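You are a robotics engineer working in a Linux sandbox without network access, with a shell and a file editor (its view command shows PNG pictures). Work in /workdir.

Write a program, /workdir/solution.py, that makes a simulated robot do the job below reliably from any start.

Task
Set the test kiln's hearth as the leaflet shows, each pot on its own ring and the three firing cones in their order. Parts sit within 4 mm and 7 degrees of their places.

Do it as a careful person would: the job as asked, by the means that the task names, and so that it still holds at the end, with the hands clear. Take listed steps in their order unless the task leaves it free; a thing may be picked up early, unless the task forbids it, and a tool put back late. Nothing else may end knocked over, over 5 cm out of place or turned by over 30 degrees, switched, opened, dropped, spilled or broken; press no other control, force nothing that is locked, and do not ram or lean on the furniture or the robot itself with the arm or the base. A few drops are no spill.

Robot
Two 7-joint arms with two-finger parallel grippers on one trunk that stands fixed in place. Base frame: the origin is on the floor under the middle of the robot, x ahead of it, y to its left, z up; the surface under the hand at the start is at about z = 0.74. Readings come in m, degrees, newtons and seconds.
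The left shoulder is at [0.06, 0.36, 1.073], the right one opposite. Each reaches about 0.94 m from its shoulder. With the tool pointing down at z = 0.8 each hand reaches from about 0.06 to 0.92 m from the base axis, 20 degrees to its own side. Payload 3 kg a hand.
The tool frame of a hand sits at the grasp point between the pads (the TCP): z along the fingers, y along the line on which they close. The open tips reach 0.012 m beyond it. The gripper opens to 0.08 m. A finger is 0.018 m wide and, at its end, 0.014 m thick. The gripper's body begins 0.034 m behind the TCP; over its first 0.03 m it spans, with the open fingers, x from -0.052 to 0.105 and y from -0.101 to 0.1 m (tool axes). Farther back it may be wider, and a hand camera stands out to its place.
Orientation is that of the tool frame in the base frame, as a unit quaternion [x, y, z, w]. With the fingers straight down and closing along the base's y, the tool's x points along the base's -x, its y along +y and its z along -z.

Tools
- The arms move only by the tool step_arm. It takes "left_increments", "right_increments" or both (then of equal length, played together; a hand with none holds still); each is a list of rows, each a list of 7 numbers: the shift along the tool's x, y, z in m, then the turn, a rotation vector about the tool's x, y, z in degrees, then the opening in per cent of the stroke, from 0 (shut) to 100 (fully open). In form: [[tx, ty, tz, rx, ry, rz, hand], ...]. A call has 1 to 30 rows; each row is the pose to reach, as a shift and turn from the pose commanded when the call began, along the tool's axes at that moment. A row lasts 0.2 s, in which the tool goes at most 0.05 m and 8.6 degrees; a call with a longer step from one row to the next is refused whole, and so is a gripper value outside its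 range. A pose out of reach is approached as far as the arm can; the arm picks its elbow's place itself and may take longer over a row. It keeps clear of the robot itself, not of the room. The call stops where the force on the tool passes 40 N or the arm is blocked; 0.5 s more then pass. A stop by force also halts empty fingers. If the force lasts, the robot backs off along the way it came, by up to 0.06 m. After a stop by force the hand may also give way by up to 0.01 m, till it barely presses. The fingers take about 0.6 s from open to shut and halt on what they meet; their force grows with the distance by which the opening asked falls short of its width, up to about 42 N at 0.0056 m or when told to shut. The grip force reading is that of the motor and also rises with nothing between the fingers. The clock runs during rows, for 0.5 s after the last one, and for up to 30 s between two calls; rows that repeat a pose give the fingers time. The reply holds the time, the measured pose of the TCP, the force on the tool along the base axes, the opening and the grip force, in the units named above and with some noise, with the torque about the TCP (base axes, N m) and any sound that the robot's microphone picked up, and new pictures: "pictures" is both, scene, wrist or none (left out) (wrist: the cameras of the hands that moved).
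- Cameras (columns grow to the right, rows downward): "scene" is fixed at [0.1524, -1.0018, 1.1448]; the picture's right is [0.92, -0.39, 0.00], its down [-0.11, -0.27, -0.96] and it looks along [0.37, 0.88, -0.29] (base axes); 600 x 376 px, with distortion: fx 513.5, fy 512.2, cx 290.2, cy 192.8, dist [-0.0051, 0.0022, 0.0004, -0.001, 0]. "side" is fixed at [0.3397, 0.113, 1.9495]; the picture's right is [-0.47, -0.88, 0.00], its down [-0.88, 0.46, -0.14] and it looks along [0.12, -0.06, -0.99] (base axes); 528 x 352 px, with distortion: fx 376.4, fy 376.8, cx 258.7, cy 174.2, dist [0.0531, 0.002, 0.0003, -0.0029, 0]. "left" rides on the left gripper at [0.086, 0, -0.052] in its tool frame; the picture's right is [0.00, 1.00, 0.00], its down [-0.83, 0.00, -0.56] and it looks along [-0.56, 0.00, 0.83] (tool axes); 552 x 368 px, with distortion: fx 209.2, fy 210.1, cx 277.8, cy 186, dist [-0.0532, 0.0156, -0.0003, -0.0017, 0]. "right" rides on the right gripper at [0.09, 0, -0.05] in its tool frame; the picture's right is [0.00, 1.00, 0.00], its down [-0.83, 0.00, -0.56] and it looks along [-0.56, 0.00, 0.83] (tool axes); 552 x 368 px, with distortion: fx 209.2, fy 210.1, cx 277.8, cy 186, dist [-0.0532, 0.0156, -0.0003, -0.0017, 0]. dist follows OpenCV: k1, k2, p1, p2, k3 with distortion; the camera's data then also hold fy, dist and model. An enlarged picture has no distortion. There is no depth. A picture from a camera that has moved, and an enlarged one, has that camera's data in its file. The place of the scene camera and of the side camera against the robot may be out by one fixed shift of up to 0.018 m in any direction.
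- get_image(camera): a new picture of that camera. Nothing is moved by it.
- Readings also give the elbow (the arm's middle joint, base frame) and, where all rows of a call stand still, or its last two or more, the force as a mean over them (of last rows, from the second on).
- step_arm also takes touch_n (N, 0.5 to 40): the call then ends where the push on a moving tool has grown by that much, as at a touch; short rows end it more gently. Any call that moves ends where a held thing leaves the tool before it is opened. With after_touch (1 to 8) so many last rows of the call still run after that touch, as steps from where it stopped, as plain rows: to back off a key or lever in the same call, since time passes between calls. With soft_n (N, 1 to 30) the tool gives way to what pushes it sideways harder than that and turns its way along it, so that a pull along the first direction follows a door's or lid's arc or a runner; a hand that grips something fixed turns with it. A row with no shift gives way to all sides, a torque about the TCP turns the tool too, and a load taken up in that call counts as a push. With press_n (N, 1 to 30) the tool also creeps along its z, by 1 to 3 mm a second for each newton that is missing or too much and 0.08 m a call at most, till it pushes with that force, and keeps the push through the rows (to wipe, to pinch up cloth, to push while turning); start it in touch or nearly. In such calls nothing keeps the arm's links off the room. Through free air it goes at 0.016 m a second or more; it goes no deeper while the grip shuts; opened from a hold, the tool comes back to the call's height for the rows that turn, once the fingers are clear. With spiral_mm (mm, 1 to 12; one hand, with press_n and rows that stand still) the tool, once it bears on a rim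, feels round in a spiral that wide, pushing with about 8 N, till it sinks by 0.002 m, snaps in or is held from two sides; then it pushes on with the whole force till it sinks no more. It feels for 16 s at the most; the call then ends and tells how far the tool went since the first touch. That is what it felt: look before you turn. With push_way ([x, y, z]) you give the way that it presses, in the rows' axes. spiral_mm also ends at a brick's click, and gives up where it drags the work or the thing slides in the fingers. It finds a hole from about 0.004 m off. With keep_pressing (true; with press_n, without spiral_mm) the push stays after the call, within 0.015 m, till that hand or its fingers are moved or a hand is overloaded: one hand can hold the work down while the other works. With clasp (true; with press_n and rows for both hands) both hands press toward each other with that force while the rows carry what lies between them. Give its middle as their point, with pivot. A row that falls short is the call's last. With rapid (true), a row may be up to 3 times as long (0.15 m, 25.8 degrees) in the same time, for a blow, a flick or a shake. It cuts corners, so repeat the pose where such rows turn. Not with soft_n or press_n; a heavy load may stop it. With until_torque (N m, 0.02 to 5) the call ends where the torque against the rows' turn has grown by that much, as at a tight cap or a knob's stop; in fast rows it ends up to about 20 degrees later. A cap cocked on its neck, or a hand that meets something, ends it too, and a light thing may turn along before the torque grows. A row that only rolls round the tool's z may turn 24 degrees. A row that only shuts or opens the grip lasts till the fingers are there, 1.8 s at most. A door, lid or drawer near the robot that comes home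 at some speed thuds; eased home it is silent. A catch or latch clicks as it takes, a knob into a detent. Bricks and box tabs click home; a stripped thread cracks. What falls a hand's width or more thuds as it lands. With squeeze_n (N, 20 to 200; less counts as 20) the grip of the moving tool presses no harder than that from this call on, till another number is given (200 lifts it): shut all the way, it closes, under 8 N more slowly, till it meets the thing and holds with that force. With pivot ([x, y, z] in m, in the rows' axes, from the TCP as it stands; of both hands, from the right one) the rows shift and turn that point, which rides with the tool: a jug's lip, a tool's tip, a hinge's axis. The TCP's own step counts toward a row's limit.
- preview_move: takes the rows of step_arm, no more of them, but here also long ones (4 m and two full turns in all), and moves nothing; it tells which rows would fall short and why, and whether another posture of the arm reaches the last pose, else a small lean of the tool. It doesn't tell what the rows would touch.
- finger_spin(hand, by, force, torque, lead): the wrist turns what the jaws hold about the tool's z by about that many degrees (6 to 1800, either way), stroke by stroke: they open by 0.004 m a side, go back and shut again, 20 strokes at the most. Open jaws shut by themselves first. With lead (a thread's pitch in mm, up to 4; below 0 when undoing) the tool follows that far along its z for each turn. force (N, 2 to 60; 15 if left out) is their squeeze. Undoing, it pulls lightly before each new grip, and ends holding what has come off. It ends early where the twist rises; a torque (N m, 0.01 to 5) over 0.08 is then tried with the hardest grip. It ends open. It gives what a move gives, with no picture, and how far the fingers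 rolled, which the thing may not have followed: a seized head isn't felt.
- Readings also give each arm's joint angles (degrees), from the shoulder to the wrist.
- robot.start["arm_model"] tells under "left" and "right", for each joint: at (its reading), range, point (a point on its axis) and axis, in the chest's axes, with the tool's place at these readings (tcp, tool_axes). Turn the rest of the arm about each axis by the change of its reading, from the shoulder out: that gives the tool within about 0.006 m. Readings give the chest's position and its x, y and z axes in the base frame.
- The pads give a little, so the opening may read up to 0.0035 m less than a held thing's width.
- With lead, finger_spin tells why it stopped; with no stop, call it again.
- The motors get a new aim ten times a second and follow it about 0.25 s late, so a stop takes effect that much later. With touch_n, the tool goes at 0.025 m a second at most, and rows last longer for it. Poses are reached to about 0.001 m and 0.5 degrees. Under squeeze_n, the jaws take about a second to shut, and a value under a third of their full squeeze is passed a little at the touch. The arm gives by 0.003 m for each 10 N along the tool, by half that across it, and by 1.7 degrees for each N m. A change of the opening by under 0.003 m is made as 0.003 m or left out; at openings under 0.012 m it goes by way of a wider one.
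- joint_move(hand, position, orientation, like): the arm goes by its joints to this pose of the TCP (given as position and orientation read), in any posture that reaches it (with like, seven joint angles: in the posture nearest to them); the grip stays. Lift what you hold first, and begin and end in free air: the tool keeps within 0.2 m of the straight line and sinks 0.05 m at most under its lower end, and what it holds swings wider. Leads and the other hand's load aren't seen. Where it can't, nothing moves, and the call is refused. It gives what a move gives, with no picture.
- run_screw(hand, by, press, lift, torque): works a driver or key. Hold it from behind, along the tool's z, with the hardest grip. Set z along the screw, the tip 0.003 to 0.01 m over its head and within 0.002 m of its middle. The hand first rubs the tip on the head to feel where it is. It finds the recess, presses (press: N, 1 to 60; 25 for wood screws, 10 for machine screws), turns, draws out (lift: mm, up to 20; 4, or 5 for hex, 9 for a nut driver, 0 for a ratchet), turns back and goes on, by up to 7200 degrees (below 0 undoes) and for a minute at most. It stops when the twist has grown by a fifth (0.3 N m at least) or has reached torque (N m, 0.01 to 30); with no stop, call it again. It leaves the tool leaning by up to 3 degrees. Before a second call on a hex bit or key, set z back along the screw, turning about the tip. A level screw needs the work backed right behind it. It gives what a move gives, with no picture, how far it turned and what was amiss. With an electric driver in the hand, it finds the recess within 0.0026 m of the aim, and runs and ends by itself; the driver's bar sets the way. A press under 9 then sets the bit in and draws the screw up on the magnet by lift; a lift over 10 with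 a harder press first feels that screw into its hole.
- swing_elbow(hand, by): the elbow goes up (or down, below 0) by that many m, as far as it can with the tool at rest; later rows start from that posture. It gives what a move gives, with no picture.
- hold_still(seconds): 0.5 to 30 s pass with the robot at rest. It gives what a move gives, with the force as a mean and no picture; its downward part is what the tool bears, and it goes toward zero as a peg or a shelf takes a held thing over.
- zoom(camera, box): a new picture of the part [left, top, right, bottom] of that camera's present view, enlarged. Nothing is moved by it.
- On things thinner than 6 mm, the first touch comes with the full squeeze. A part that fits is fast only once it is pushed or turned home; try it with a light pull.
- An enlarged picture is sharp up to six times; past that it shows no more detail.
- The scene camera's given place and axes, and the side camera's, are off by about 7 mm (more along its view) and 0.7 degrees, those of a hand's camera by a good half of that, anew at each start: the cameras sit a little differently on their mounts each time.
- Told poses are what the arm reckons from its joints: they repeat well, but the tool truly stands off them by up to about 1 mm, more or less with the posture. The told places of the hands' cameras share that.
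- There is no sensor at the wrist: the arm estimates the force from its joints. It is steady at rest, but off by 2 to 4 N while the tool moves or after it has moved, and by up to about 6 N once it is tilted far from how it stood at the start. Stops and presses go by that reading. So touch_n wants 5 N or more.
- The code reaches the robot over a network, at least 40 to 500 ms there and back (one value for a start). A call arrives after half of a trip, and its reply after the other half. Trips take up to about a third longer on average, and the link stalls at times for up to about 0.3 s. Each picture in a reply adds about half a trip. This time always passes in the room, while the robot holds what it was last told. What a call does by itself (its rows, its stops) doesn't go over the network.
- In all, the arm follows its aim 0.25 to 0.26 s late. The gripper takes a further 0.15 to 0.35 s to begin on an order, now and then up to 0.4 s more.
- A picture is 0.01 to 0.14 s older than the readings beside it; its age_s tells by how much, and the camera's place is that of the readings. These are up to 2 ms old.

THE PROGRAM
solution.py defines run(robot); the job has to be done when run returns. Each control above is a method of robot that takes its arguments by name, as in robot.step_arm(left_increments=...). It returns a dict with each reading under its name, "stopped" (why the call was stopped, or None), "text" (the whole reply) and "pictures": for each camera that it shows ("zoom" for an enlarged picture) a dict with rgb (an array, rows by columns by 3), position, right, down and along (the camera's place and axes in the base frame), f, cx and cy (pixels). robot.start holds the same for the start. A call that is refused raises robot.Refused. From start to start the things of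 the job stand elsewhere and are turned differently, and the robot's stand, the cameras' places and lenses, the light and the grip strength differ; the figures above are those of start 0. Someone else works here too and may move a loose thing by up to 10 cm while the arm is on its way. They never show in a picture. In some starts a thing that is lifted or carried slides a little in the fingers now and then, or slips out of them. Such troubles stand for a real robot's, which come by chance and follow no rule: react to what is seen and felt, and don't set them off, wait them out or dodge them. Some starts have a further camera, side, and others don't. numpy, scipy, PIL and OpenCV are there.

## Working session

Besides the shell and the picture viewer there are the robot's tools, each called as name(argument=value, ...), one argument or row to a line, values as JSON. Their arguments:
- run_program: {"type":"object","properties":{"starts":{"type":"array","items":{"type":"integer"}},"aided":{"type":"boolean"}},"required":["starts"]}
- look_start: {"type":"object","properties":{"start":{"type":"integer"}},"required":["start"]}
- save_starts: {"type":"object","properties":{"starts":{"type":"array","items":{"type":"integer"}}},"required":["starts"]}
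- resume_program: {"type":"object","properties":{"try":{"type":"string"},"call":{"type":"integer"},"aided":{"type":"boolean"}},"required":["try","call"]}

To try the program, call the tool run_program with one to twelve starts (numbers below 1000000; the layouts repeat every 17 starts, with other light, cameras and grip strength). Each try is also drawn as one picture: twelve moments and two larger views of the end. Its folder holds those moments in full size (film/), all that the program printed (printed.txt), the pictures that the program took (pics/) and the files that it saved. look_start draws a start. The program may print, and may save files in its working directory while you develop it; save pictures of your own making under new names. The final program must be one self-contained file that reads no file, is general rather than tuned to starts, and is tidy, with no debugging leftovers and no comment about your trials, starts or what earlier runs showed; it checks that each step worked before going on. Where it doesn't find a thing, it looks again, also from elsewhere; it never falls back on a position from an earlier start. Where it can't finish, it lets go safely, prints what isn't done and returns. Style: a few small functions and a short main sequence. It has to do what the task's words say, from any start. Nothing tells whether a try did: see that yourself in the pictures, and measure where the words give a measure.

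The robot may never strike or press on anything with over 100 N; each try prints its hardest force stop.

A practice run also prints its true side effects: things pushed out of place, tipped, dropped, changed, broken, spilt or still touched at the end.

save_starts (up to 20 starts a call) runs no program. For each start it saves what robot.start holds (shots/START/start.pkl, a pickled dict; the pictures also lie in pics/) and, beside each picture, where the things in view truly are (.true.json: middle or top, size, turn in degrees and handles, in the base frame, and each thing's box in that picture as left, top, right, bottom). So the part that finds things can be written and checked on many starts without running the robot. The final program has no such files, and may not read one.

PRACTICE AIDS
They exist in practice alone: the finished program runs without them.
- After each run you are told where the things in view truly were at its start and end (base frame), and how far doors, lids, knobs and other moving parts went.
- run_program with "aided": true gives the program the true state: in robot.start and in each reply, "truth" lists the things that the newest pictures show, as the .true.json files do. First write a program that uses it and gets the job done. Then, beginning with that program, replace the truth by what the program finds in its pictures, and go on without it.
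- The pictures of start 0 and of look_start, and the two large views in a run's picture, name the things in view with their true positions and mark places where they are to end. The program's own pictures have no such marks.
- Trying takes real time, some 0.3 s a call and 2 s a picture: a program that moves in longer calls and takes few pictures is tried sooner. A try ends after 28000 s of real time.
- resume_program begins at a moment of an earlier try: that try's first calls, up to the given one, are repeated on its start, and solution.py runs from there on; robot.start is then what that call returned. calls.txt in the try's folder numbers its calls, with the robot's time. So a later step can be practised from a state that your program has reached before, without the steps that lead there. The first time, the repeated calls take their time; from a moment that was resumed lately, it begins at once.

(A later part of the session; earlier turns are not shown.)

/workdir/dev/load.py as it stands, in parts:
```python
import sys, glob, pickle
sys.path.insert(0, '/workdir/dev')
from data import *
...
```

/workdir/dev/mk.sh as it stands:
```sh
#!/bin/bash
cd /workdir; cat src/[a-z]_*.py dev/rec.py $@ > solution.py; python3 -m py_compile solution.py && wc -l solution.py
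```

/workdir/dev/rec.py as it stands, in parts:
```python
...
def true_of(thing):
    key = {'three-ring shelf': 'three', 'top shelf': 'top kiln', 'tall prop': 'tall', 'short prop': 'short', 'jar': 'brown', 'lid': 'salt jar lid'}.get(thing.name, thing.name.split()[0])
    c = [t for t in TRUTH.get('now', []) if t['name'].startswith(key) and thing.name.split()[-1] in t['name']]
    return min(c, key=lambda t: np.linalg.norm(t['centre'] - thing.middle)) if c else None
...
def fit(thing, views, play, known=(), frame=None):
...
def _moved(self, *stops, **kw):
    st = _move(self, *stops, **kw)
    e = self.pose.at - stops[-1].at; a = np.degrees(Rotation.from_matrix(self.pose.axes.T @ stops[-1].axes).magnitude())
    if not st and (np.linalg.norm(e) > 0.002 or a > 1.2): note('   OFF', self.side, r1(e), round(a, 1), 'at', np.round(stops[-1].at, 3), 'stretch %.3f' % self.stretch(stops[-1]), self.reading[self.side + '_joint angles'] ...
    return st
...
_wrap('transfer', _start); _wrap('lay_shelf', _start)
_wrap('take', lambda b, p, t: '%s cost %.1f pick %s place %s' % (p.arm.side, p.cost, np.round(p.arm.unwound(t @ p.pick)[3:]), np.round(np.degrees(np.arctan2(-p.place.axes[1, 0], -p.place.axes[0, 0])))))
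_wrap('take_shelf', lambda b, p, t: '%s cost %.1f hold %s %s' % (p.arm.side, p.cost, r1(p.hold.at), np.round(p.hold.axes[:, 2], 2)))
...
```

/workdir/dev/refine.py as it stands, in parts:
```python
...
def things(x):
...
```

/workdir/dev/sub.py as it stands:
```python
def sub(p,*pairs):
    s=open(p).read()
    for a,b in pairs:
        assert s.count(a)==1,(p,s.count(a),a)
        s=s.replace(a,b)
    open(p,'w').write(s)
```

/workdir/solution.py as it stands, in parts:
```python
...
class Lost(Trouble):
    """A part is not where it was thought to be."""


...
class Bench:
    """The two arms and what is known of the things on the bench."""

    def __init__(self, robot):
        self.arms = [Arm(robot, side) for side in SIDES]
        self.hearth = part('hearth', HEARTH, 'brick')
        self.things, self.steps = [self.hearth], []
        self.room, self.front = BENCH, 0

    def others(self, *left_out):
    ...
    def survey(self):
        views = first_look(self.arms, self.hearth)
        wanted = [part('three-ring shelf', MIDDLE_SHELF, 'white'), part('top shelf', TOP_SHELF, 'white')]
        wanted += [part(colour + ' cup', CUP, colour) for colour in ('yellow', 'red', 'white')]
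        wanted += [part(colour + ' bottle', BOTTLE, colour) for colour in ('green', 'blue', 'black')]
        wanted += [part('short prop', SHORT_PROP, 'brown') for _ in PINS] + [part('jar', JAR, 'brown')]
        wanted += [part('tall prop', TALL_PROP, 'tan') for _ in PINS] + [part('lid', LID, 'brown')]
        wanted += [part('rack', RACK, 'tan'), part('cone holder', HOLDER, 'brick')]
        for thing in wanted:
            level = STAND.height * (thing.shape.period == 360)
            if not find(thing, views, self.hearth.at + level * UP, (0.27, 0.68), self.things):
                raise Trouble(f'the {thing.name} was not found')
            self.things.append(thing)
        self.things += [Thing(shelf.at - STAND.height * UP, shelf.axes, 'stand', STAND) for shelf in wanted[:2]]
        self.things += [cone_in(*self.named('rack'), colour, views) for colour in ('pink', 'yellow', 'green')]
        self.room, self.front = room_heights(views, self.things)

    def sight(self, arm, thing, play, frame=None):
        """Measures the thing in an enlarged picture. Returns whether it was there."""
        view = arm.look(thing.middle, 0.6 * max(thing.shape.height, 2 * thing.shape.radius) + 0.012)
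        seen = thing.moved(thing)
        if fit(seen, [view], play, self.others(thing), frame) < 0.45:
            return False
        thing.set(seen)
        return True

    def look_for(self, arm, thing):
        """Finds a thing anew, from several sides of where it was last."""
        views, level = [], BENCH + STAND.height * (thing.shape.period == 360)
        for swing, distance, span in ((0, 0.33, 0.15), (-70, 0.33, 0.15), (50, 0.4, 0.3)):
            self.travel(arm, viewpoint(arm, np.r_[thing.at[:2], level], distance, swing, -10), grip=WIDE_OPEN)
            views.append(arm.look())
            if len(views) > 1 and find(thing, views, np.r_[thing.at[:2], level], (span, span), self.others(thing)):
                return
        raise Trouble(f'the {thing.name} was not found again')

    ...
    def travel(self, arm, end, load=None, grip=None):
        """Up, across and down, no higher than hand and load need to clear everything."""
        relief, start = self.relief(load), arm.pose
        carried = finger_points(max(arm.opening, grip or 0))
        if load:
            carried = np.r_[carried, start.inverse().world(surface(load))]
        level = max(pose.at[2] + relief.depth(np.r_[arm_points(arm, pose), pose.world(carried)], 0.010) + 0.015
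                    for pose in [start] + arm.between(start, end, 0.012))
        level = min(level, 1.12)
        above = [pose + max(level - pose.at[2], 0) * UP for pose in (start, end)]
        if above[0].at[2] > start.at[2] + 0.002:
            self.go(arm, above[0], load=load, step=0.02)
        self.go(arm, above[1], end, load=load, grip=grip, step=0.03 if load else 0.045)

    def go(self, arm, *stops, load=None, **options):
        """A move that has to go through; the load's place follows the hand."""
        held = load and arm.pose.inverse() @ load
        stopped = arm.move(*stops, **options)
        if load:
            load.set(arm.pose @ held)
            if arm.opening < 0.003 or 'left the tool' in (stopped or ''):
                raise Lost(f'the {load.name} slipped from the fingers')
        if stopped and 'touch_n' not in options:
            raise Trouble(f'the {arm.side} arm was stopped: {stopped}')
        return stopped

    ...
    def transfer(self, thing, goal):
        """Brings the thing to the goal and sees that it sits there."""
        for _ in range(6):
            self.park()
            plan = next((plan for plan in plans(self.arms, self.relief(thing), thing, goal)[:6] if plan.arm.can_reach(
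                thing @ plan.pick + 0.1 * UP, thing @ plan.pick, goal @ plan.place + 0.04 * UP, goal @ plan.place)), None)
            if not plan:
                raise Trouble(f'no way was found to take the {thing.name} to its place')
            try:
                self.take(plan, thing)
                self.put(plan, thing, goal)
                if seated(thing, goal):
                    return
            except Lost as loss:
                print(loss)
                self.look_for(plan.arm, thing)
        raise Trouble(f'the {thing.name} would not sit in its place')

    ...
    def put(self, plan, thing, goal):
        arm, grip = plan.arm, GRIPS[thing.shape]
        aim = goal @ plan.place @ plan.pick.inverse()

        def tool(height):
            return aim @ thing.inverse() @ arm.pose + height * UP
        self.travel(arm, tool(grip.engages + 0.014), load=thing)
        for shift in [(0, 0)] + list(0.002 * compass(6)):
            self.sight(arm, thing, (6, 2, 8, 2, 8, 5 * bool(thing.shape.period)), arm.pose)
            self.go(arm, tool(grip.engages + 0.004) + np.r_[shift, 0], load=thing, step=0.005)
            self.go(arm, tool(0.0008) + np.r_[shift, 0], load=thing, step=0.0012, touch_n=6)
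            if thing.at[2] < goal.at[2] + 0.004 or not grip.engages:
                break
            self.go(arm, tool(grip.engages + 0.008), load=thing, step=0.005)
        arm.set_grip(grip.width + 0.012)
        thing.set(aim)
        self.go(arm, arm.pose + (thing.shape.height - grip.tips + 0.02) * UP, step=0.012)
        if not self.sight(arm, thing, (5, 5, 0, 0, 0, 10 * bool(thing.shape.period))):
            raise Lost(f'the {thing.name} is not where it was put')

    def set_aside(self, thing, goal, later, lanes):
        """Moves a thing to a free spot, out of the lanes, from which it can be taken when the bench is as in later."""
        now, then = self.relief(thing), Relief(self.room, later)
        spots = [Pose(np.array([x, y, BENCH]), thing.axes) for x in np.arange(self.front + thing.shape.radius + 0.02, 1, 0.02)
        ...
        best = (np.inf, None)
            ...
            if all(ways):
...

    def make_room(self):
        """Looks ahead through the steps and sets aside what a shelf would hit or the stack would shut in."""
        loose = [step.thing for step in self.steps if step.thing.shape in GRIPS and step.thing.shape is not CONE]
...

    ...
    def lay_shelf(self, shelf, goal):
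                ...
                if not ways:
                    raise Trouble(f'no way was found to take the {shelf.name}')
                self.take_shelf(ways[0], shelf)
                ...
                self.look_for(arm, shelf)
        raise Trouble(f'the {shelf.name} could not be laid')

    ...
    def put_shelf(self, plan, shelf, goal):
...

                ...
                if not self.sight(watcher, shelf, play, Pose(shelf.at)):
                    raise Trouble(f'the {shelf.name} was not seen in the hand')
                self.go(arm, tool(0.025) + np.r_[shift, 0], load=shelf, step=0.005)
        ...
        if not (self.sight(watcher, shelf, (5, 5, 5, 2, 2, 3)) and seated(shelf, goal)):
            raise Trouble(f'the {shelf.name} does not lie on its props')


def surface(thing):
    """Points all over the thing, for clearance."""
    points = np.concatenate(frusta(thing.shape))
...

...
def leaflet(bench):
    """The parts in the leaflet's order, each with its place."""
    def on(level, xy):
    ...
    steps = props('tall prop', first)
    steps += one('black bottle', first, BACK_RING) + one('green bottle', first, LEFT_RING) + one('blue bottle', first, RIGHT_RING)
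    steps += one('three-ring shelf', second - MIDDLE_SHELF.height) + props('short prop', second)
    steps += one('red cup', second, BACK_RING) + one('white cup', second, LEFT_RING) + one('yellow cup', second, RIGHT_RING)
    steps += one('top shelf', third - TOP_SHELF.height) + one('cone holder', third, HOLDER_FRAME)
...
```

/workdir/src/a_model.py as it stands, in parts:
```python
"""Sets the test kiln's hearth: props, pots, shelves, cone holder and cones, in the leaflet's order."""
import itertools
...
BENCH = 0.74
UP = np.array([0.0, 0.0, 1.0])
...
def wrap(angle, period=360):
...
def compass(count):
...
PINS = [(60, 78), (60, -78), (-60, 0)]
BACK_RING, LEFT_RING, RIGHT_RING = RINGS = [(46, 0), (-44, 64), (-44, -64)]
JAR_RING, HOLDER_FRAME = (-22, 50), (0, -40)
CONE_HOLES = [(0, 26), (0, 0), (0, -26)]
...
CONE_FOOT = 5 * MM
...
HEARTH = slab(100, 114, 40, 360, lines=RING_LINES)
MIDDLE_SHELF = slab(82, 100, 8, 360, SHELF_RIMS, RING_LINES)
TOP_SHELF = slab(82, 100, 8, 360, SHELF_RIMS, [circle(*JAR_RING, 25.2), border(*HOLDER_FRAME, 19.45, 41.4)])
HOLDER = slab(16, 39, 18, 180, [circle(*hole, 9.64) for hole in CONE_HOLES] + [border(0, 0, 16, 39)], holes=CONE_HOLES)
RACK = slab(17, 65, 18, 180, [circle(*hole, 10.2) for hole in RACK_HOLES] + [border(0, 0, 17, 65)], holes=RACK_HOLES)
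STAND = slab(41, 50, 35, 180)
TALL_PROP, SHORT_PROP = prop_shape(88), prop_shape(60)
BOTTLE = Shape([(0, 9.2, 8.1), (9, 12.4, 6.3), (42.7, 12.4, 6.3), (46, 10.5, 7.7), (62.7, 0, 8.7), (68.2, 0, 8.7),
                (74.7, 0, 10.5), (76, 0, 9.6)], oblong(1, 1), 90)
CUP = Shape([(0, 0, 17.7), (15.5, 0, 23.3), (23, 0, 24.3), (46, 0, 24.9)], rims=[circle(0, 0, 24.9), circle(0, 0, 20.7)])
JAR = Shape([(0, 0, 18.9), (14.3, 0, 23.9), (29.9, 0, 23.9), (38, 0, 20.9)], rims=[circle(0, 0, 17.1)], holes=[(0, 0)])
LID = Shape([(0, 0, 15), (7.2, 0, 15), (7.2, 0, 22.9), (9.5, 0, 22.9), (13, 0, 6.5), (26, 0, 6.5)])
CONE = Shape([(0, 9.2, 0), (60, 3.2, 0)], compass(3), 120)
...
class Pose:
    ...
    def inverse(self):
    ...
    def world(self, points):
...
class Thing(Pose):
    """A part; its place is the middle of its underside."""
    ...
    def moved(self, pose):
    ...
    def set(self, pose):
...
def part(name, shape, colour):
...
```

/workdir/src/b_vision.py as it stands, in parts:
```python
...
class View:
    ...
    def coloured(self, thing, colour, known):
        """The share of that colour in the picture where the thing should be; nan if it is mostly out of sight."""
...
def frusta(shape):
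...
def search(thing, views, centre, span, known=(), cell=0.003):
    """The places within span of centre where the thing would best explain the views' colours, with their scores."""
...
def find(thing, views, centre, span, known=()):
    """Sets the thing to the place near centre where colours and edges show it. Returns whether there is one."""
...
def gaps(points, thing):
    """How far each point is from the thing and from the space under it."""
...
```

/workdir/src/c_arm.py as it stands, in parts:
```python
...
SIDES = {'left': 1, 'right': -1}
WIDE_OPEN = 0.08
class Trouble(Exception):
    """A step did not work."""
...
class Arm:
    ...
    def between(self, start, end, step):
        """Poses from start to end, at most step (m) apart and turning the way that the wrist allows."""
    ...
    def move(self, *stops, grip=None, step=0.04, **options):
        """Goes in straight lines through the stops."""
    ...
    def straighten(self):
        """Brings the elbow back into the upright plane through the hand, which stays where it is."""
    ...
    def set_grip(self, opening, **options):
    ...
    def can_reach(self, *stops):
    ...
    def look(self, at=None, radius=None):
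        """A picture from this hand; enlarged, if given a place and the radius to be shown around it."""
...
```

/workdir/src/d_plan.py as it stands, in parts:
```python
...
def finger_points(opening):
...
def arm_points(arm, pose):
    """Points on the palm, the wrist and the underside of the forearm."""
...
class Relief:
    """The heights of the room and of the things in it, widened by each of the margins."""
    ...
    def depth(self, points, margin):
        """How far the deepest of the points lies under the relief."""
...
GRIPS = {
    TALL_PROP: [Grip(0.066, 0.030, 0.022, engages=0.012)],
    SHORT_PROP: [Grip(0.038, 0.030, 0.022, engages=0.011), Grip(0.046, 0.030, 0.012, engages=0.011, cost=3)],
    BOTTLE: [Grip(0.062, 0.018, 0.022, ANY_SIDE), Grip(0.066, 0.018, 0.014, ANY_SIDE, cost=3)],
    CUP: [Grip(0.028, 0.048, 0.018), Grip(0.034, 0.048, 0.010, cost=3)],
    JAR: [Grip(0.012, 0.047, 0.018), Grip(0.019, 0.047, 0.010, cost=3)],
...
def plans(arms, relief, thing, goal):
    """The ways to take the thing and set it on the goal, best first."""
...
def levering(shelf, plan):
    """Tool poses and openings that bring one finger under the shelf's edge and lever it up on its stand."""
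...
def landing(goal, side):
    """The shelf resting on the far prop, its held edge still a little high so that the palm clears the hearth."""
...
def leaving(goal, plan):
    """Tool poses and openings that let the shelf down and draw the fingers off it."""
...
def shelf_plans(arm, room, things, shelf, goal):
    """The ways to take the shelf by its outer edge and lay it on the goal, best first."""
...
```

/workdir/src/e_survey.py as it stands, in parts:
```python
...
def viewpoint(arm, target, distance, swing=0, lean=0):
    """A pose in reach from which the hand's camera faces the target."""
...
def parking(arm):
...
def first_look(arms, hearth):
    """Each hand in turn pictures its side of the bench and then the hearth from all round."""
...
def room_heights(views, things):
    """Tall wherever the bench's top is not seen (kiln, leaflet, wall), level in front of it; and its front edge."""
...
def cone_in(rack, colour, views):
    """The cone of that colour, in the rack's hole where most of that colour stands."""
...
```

```bash
cd /workdir; cat > src/f_work.py <<'EOF'
# ---------------------------------------------------------------- the work

class Lost(Trouble):
    """A part is not where it was thought to be."""

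    def __init__(self, thing, how):
        super().__init__(f'the {thing.name} {how}')
        self.thing = thing


@dataclass
class Step:
    thing: Thing
    goal: Pose


def standing(thing):
    """How far a standing thing may be off where it is expected: shifts in mm, then turns in degrees."""
    return (1.5, 1.5, 0, 0, 0, 3) if thing.shape is CONE else (5, 5, 0, 0, 0, 10 * bool(thing.shape.period))


class Bench:
    """The two arms and what is known of the things on the bench."""

    def __init__(self, robot):
        self.arms = [Arm(robot, side) for side in SIDES]
        self.hearth = part('hearth', HEARTH, 'brick')
        self.things, self.steps = [self.hearth], []
        self.room, self.front = BENCH, 0

    def others(self, *left_out):
        return [thing for thing in self.things if thing not in left_out]

    def relief(self, *left_out):
        return Relief(self.room, self.others(*left_out))

    def named(self, name):
        return [thing for thing in self.things if thing.name == name]

    def socket(self, pose):
        """The thing into whose hole this pose goes and that hole, or None."""
        return next(((thing, hole) for thing in self.things for hole in thing.shape.holes
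                     if np.linalg.norm((thing.spot(hole) - pose.at)[:2]) < 0.007
                     and 0.002 < pose.at[2] - thing.at[2] < thing.shape.height), None)

    # -- looking

    def survey(self):
        views = first_look(self.arms, self.hearth)
        wanted = [part('three-ring shelf', MIDDLE_SHELF, 'white'), part('top shelf', TOP_SHELF, 'white')]
        wanted += [part(colour + ' cup', CUP, colour) for colour in ('yellow', 'red', 'white')]
        wanted += [part(colour + ' bottle', BOTTLE, colour) for colour in ('green', 'blue', 'black')]
        wanted += [part('short prop', SHORT_PROP, 'brown') for _ in PINS] + [part('jar', JAR, 'brown')]
        wanted += [part('tall prop', TALL_PROP, 'tan') for _ in PINS] + [part('lid', LID, 'brown')]
        wanted += [part('rack', RACK, 'tan'), part('cone holder', HOLDER, 'brick')]
        for thing in wanted:
            level = STAND.height * (thing.shape.period == 360)
            if not find(thing, views, self.hearth.at + level * UP, (0.27, 0.68), self.things):
                raise Trouble(f'the {thing.name} was not found')
            self.things.append(thing)
        self.things += [Thing(shelf.at - STAND.height * UP, shelf.axes, 'stand', STAND) for shelf in wanted[:2]]
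        self.things += [cone_in(*self.named('rack'), colour, views) for colour in ('pink', 'yellow', 'green')]
        self.room, self.front = room_heights(views, self.things)

    def sight(self, arm, thing, play, frame=None):
        """Measures the thing in an enlarged picture. Returns whether it was there."""
        view = arm.look(thing.middle, 0.6 * max(thing.shape.height, 2 * thing.shape.radius) + 0.012)
        seen, known = thing.moved(thing), self.others(thing)
        if fit(seen, [view], play, known, frame) < 0.62 or view.coloured(seen, 'bench', known) > 0.3:
            return False
        thing.set(seen)
        return True

    def centred(self, arm, pose):
        """The pose itself or, if it goes into a hole, the pose in that hole as it is seen now."""
        if not self.socket(pose):
            return pose
        thing, hole = self.socket(pose)
        if not self.sight(arm, thing, standing(thing)):
            raise Lost(thing, 'is not where it was')
        return Pose(np.r_[thing.spot(hole)[:2], pose.at[2]], pose.axes)

    def review(self, arm):
        """Sees that the loose things in view still stand where they stood."""
        view = arm.look()
        for thing in self.others(self.hearth):
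            if thing.at[2] < BENCH + 0.002 and thing.colour and view.coloured(thing, 'bench', self.others(thing)) > 0.5:
                raise Lost(thing, 'has been moved')

    def look_for(self, arm, thing):
        """Finds a thing anew, from several sides of where it was last."""
        views, level = [], BENCH + STAND.height * (thing.shape.period == 360)
        for swing, distance, span in ((0, 0.33, 0.15), (-70, 0.33, 0.15), (50, 0.4, 0.3)):
            self.travel(arm, viewpoint(arm, np.r_[thing.at[:2], level], distance, swing, -10), grip=WIDE_OPEN)
            views.append(arm.look())
            if len(views) > 1 and find(thing, views, np.r_[thing.at[:2], level], (span, span), self.others(thing)):
                return
        raise Trouble(f'the {thing.name} was not found again')

    # -- moving

    def park(self):
        for arm in sorted(self.arms, key=lambda arm: -arm.pose.axes[2, 2]):
            if np.linalg.norm(arm.pose.at - parking(arm).at) > 0.01:
                self.travel(arm, parking(arm))
                arm.straighten()

    def travel(self, arm, end, load=None, grip=None):
        """Up, across and down, no higher than hand and load need to clear everything."""
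        relief, start = self.relief(load), arm.pose
        carried = finger_points(max(arm.opening, grip or 0))
        if load:
            carried = np.r_[carried, start.inverse().world(surface(load))]
        level = max(pose.at[2] + relief.depth(np.r_[arm_points(arm, pose), pose.world(carried)], 0.010) + 0.015
                    for pose in [start] + arm.between(start, end, 0.012))
        level = min(level, 1.12)
        above = [pose + max(level - pose.at[2], 0) * UP for pose in (start, end)]
        if above[0].at[2] > start.at[2] + 0.002:
            self.go(arm, above[0], load=load, step=0.02)
        self.go(arm, above[1], end, load=load, grip=grip, step=0.03 if load else 0.045)

    def go(self, arm, *stops, load=None, **options):
        """A move that has to go through; the load's place follows the hand."""
        held = load and arm.pose.inverse() @ load
        stopped = arm.move(*stops, **options)
        if load:
            load.set(arm.pose @ held)
            if arm.opening < 0.003 or 'left the tool' in (stopped or ''):
                raise Lost(load, 'slipped from the fingers')
        if stopped and 'touch_n' not in options:
            raise Trouble(f'the {arm.side} arm was stopped: {stopped}')
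        return stopped

    # -- small parts

    def transfer(self, thing, goal):
        """Brings the thing to the goal and sees that it sits there."""
        for _ in range(6):
            self.park()
            plan = next((plan for plan in plans(self.arms, self.relief(thing), thing, goal)[:6] if plan.arm.can_reach(
                thing @ plan.pick + 0.1 * UP, thing @ plan.pick, goal @ plan.place + 0.04 * UP, goal @ plan.place)), None)
            if not plan:
                raise Trouble(f'no way was found to take the {thing.name} to its place')
            try:
                self.take(plan, thing)
                if self.put(plan, thing, goal):
                    return
            except Lost as loss:
                print(loss)
                self.look_for(plan.arm, loss.thing)
        raise Trouble(f'the {thing.name} would not sit in its place')

    def take(self, plan, thing):
        arm, grip = plan.arm, plan.grip
        above = thing @ plan.pick + (thing.shape.height - grip.tips + 0.02) * UP
        self.travel(arm, above + max(BENCH + 0.16 - above.at[2], 0) * UP, grip=grip.width + grip.spare)
        self.review(arm)
        self.go(arm, above, step=0.025)
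        thing.set(self.centred(arm, thing))
        if not self.sight(arm, thing, standing(thing)):
            raise Lost(thing, 'is not where it was')
        tool = thing @ plan.pick
        across, clear = tool.axes[:, 1], tool + (thing.shape.height - grip.tips + 0.004) * UP
        for shift in (0, 0.0015, -0.0015):
            self.go(arm, clear + shift * across, step=0.008)
            self.go(arm, tool + shift * across, step=0.005, touch_n=7)
            if arm.pose.at[2] < tool.at[2] + 0.003:
                break
        else:
            raise Lost(thing, 'was in the way of the fingers')
        arm.set_grip(0, squeeze_n=grip.force)
        if abs(arm.opening - grip.width) > 0.004:
            arm.set_grip(grip.width + grip.spare)
            raise Lost(thing, 'was missed by the fingers')
        thing.set(thing + (arm.pose.at - tool.at) @ across * across)

    def put(self, plan, thing, goal):
        """Sets the held thing down on the goal. Returns whether it sits there."""
        arm, grip, turning = plan.arm, plan.grip, plan.place @ plan.pick.inverse()

        def tool(height):
            return goal @ turning @ thing.inverse() @ arm.pose + height * UP
        self.travel(arm, tool(grip.engages + 0.014), load=thing)
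        goal = self.centred(arm, goal)
        for shift in [(0, 0)] + list(0.002 * compass(6)):
            self.sight(arm, thing, (6, 2, 8, 2, 8, 5 * bool(thing.shape.period)), arm.pose)
            self.go(arm, tool(grip.engages + 0.004) + np.r_[shift, 0], load=thing, step=0.005)
            self.go(arm, tool(0.0008) + np.r_[shift, 0], load=thing, step=0.0012, touch_n=6)
            if thing.at[2] < goal.at[2] + 0.004 or not grip.engages:
                break
            self.go(arm, tool(grip.engages + 0.008), load=thing, step=0.005)
        arm.set_grip(grip.width + min(grip.spare, 0.012))
        thing.set(goal @ turning)
        self.go(arm, arm.pose + (thing.shape.height - grip.tips + 0.02) * UP, step=0.008)
        if not self.sight(arm, thing, standing(thing)):
            raise Lost(thing, 'is not where it was put')
        return seated(thing, goal)

    def set_aside(self, thing, goal, later, lanes):
        """Moves a thing to a free spot, out of the lanes, from which it can be taken when the bench is as in later."""
        now, then = self.relief(thing), Relief(self.room, later)
        spots = [Pose(np.array([x, y, BENCH]), thing.axes) for x in np.arange(self.front + thing.shape.radius + 0.02, 1, 0.02)
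                 for y in self.hearth.at[1] + np.arange(-0.6, 0.61, 0.02)]
        spots.sort(key=lambda spot: np.linalg.norm(spot.at - thing.at))
        around = np.c_[np.r_[compass(8) / 2, compass(24)] * (thing.shape.radius + 0.012), np.full(32, 0.001)]
        free = (spot for spot in spots if max(now.depth(spot.world(around), 0.016), then.depth(spot.world(around), 0.016)) < 0
                and gaps(lanes, thing.moved(spot)).min() > 0.025)
        best = (np.inf, None)
        for spot in itertools.islice(free, 0, 200, 5):
            ways = plans(self.arms, now, thing, spot), plans(self.arms, then, thing.moved(spot), goal)
            if all(ways):
                best = min(best, (ways[0][0].cost + ways[1][0].cost + 10 * np.linalg.norm(spot.at - thing.at), spot), key=lambda b: b[0])
        if best[1]:
            self.transfer(thing, best[1])

    def make_room(self):
        """Looks ahead through the steps and sets aside what a shelf would hit or the stack would shut in."""
        loose = [step.thing for step in self.steps if step.thing.shape in GRIPS and step.thing.shape is not CONE]
        futures, lanes = [], []
        for k, step in enumerate(self.steps):
            done = [earlier.thing for earlier in self.steps[:k]]
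            stack = [earlier.thing.moved(earlier.goal) for earlier in self.steps[:k]]
            futures.append(self.others(step.thing, *done) + stack)
            if step.thing.shape not in GRIPS:
                fixed = [thing for thing in futures[-1] if thing not in loose]
                lanes += [(k, plan.lane) for plan in shelf_plans(self.arm_for(step.thing), self.room, fixed, step.thing, step.goal)[:1]]
        for k, step in enumerate(self.steps):
            if step.thing in loose:
                ahead = np.concatenate([lane for when, lane in lanes if when < k] + [np.zeros((1, 3))])
                ways = plans(self.arms, Relief(self.room, futures[k]), step.thing, step.goal)
                if gaps(ahead, step.thing).min() < 0.012 or not ways or ways[0].cost > 9:
                    self.set_aside(step.thing, step.goal, futures[k], ahead)

    # -- shelves

    def arm_for(self, shelf):
        return self.arms[int(shelf.at[1] < self.hearth.at[1])]

    def lay_shelf(self, shelf, goal):
        for _ in range(3):
            arm = self.arm_for(shelf)
            self.park()
            try:
                self.travel(arm, viewpoint(arm, shelf.middle, 0.27, 0, -10), grip=WIDE_OPEN)
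                self.review(arm)
                if not self.sight(arm, shelf, (6, 6, 0, 0, 0, 4)):
                    raise Lost(shelf, 'is not where it was')
                ways = shelf_plans(arm, self.room, self.others(shelf), shelf, goal)
                if not ways:
                    raise Trouble(f'no way was found to take the {shelf.name}')
                self.take_shelf(ways[0], shelf)
                self.put_shelf(ways[0], shelf, goal)
                return
            except Lost as loss:
                print(loss)
                self.look_for(arm, loss.thing)
        raise Trouble(f'the {shelf.name} could not be laid')

    def take_shelf(self, plan, shelf):
        arm = plan.arm
        path = levering(shelf, plan)
        self.travel(arm, path[0][0] + 0.06 * UP, grip=path[0][1])
        self.go(arm, path[0][0], step=0.02)
        for pose, opening in path[1:]:
            self.go(arm, pose, grip=opening, step=0.005)
        self.go(arm, arm.pose + -0.004 * UP, grip=0, squeeze_n=200)
        arm.set_grip(0)
        if abs(arm.opening - shelf.shape.height) > 0.003:
            raise Lost(shelf, 'was missed by the fingers')
        outward = arm.sign * shelf.axes[:, 1]
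        shelf.set(arm.pose @ plan.hold.inverse())
        self.go(arm, arm.pose + (0.035 * UP + 0.012 * outward), load=shelf, step=0.008)

    def put_shelf(self, plan, shelf, goal):
        arm, watcher = plan.arm, next(other for other in self.arms if other is not plan.arm)

        def tool(height):
            return landing(goal, arm.sign) @ shelf.inverse() @ arm.pose + height * UP
        self.travel(arm, tool(0.04), load=shelf)
        self.travel(watcher, viewpoint(watcher, shelf.middle, 0.27, 0, -10), grip=WIDE_OPEN)
        for shift in [(0, 0)] + list(0.002 * compass(4)):
            for play in ((12, 12, 8, 3, 3, 6), (4, 4, 3, 1, 1, 2)):
                if not self.sight(watcher, shelf, play, Pose(shelf.at)):
                    raise Trouble(f'the {shelf.name} was not seen in the hand')
                self.go(arm, tool(0.025) + np.r_[shift, 0], load=shelf, step=0.005)
            self.go(arm, tool(0.001) + np.r_[shift, 0], load=shelf, step=0.0015, touch_n=7)
            if shelf.at[2] < goal.at[2] + 0.01:
                break
            self.go(arm, tool(0.028), load=shelf, step=0.005)
        plan.hold = shelf.inverse() @ arm.pose
        for opening in (0.013, 0.019, 0.025, 0.031):
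            arm.set_grip(opening)
        for pose, opening in leaving(goal, plan):
            self.go(arm, pose, grip=opening, step=0.008)
        shelf.set(goal)
        if not (self.sight(watcher, shelf, (5, 5, 5, 2, 2, 3)) and seated(shelf, goal)):
            raise Trouble(f'the {shelf.name} does not lie on its props')


def surface(thing):
    """Points all over the thing, for clearance."""
    points = np.concatenate(frusta(thing.shape))
    return thing.world(np.r_[points, [(x, y, 0) for x in np.linspace(points[:, 0].min(), points[:, 0].max(), 12)
                                      for y in np.linspace(points[:, 1].min(), points[:, 1].max(), 14)]])


def seated(thing, goal):
    period = thing.shape.period
    return np.linalg.norm(thing.at - goal.at) < 0.0028 and (not period or abs(wrap(thing.yaw - goal.yaw, period)) < 4.5)


def leaflet(bench):
    """The parts in the leaflet's order, each with its place."""
    def on(level, xy):
        return Pose(bench.hearth.spot(xy, level), bench.hearth.axes)

    def props(name, level):
        return [Step(prop, on(level, pin)) for prop, pin in zip(sorted(bench.named(name), key=lambda prop: prop.at[1]), RIGHT_FIRST)]

    def one(name, level, xy=(0, 0)):
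        return [Step(*bench.named(name), on(level, xy))]
    first = HEARTH.height
    second = first + 0.088 + MIDDLE_SHELF.height
    third = second + 0.060 + TOP_SHELF.height
    steps = props('tall prop', first)
    steps += one('black bottle', first, BACK_RING) + one('green bottle', first, LEFT_RING) + one('blue bottle', first, RIGHT_RING)
    steps += one('three-ring shelf', second - MIDDLE_SHELF.height) + props('short prop', second)
    steps += one('red cup', second, BACK_RING) + one('white cup', second, LEFT_RING) + one('yellow cup', second, RIGHT_RING)
    steps += one('top shelf', third - TOP_SHELF.height) + one('cone holder', third, HOLDER_FRAME)
    steps += one('jar', third, JAR_RING) + one('lid', third + JAR.height - 0.007, JAR_RING)
    for colour, hole in zip(('pink', 'yellow', 'green'), CONE_HOLES):
        steps += one(colour + ' cone', third + CONE_FOOT, np.add(HOLDER_FRAME, hole))
    return steps


RIGHT_FIRST = [PINS[1], PINS[0], PINS[2]]


EOF
python3 - <<'EOF'
import sys; sys.path.insert(0,'/workdir/dev')
from sub import sub
sub('/workdir/dev/rec.py',("'%s cost %.1f pick %s place %s' % (p.arm.side, p.cost,","'%s cost %.1f grip %d pick %s place %s' % (p.arm.side, p.cost, GRIPS[t.shape].index(p.grip),"),
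("(np.linalg.norm(e) > 0.002 or a > 1.2)","(np.linalg.norm(e) > 0.0045 or a > 1.5)"))
EOF
cat > dev/sum.py <<'EOF'
import sys,glob,re
# short digest of traces: only what is unusual
for d in sorted(glob.glob('/workdir/runs/%s_start*'%sys.argv[1]),key=lambda d:int(d.split('start')[1])):
    print('==',d.split('/')[-1],open(d+'/printed.txt').read().strip().replace('\n',' | ')[:600])
    cur=''
    for l in open(d+'/trace.txt'):
        l=l.strip(); w=l.split()
        if w[1] in('transfer','lay_shelf'): cur=l[:34]
        show=any(k in l for k in ('!!','OFF','SOUND','set_aside','look_for',' end ')) or ('STOP' in l)
        m=re.search(r'share ([\d.]+) moved \[(.*?)\] tilt ([\d.]+) dyaw ([-\d.]+)',l)
        if m:
            mv=max(abs(float(x)) for x in m.group(2).split(','))
            show=float(m.group(1))<0.78 or mv>3 or (float(m.group(3))>2.5 and 'shelf' not in l) or abs(float(m.group(4)))>4
            e=re.search(r"'err', \[(.*?)\]",l)
            if e and max(abs(float(x)) for x in e.group(1).split(','))>2.2: show=True
        m=re.search(r'cost ([\d.]+)',l)
        if m and float(m.group(1))>8: show=True
        if show: print('  ',re.sub(r'\s+',' ',l).replace('stopped in row','row').replace('the force on the tool changed by as much as was asked; the','touch')[:175])
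EOF
dev/mk.sh
```

```text
1302 solution.py
```

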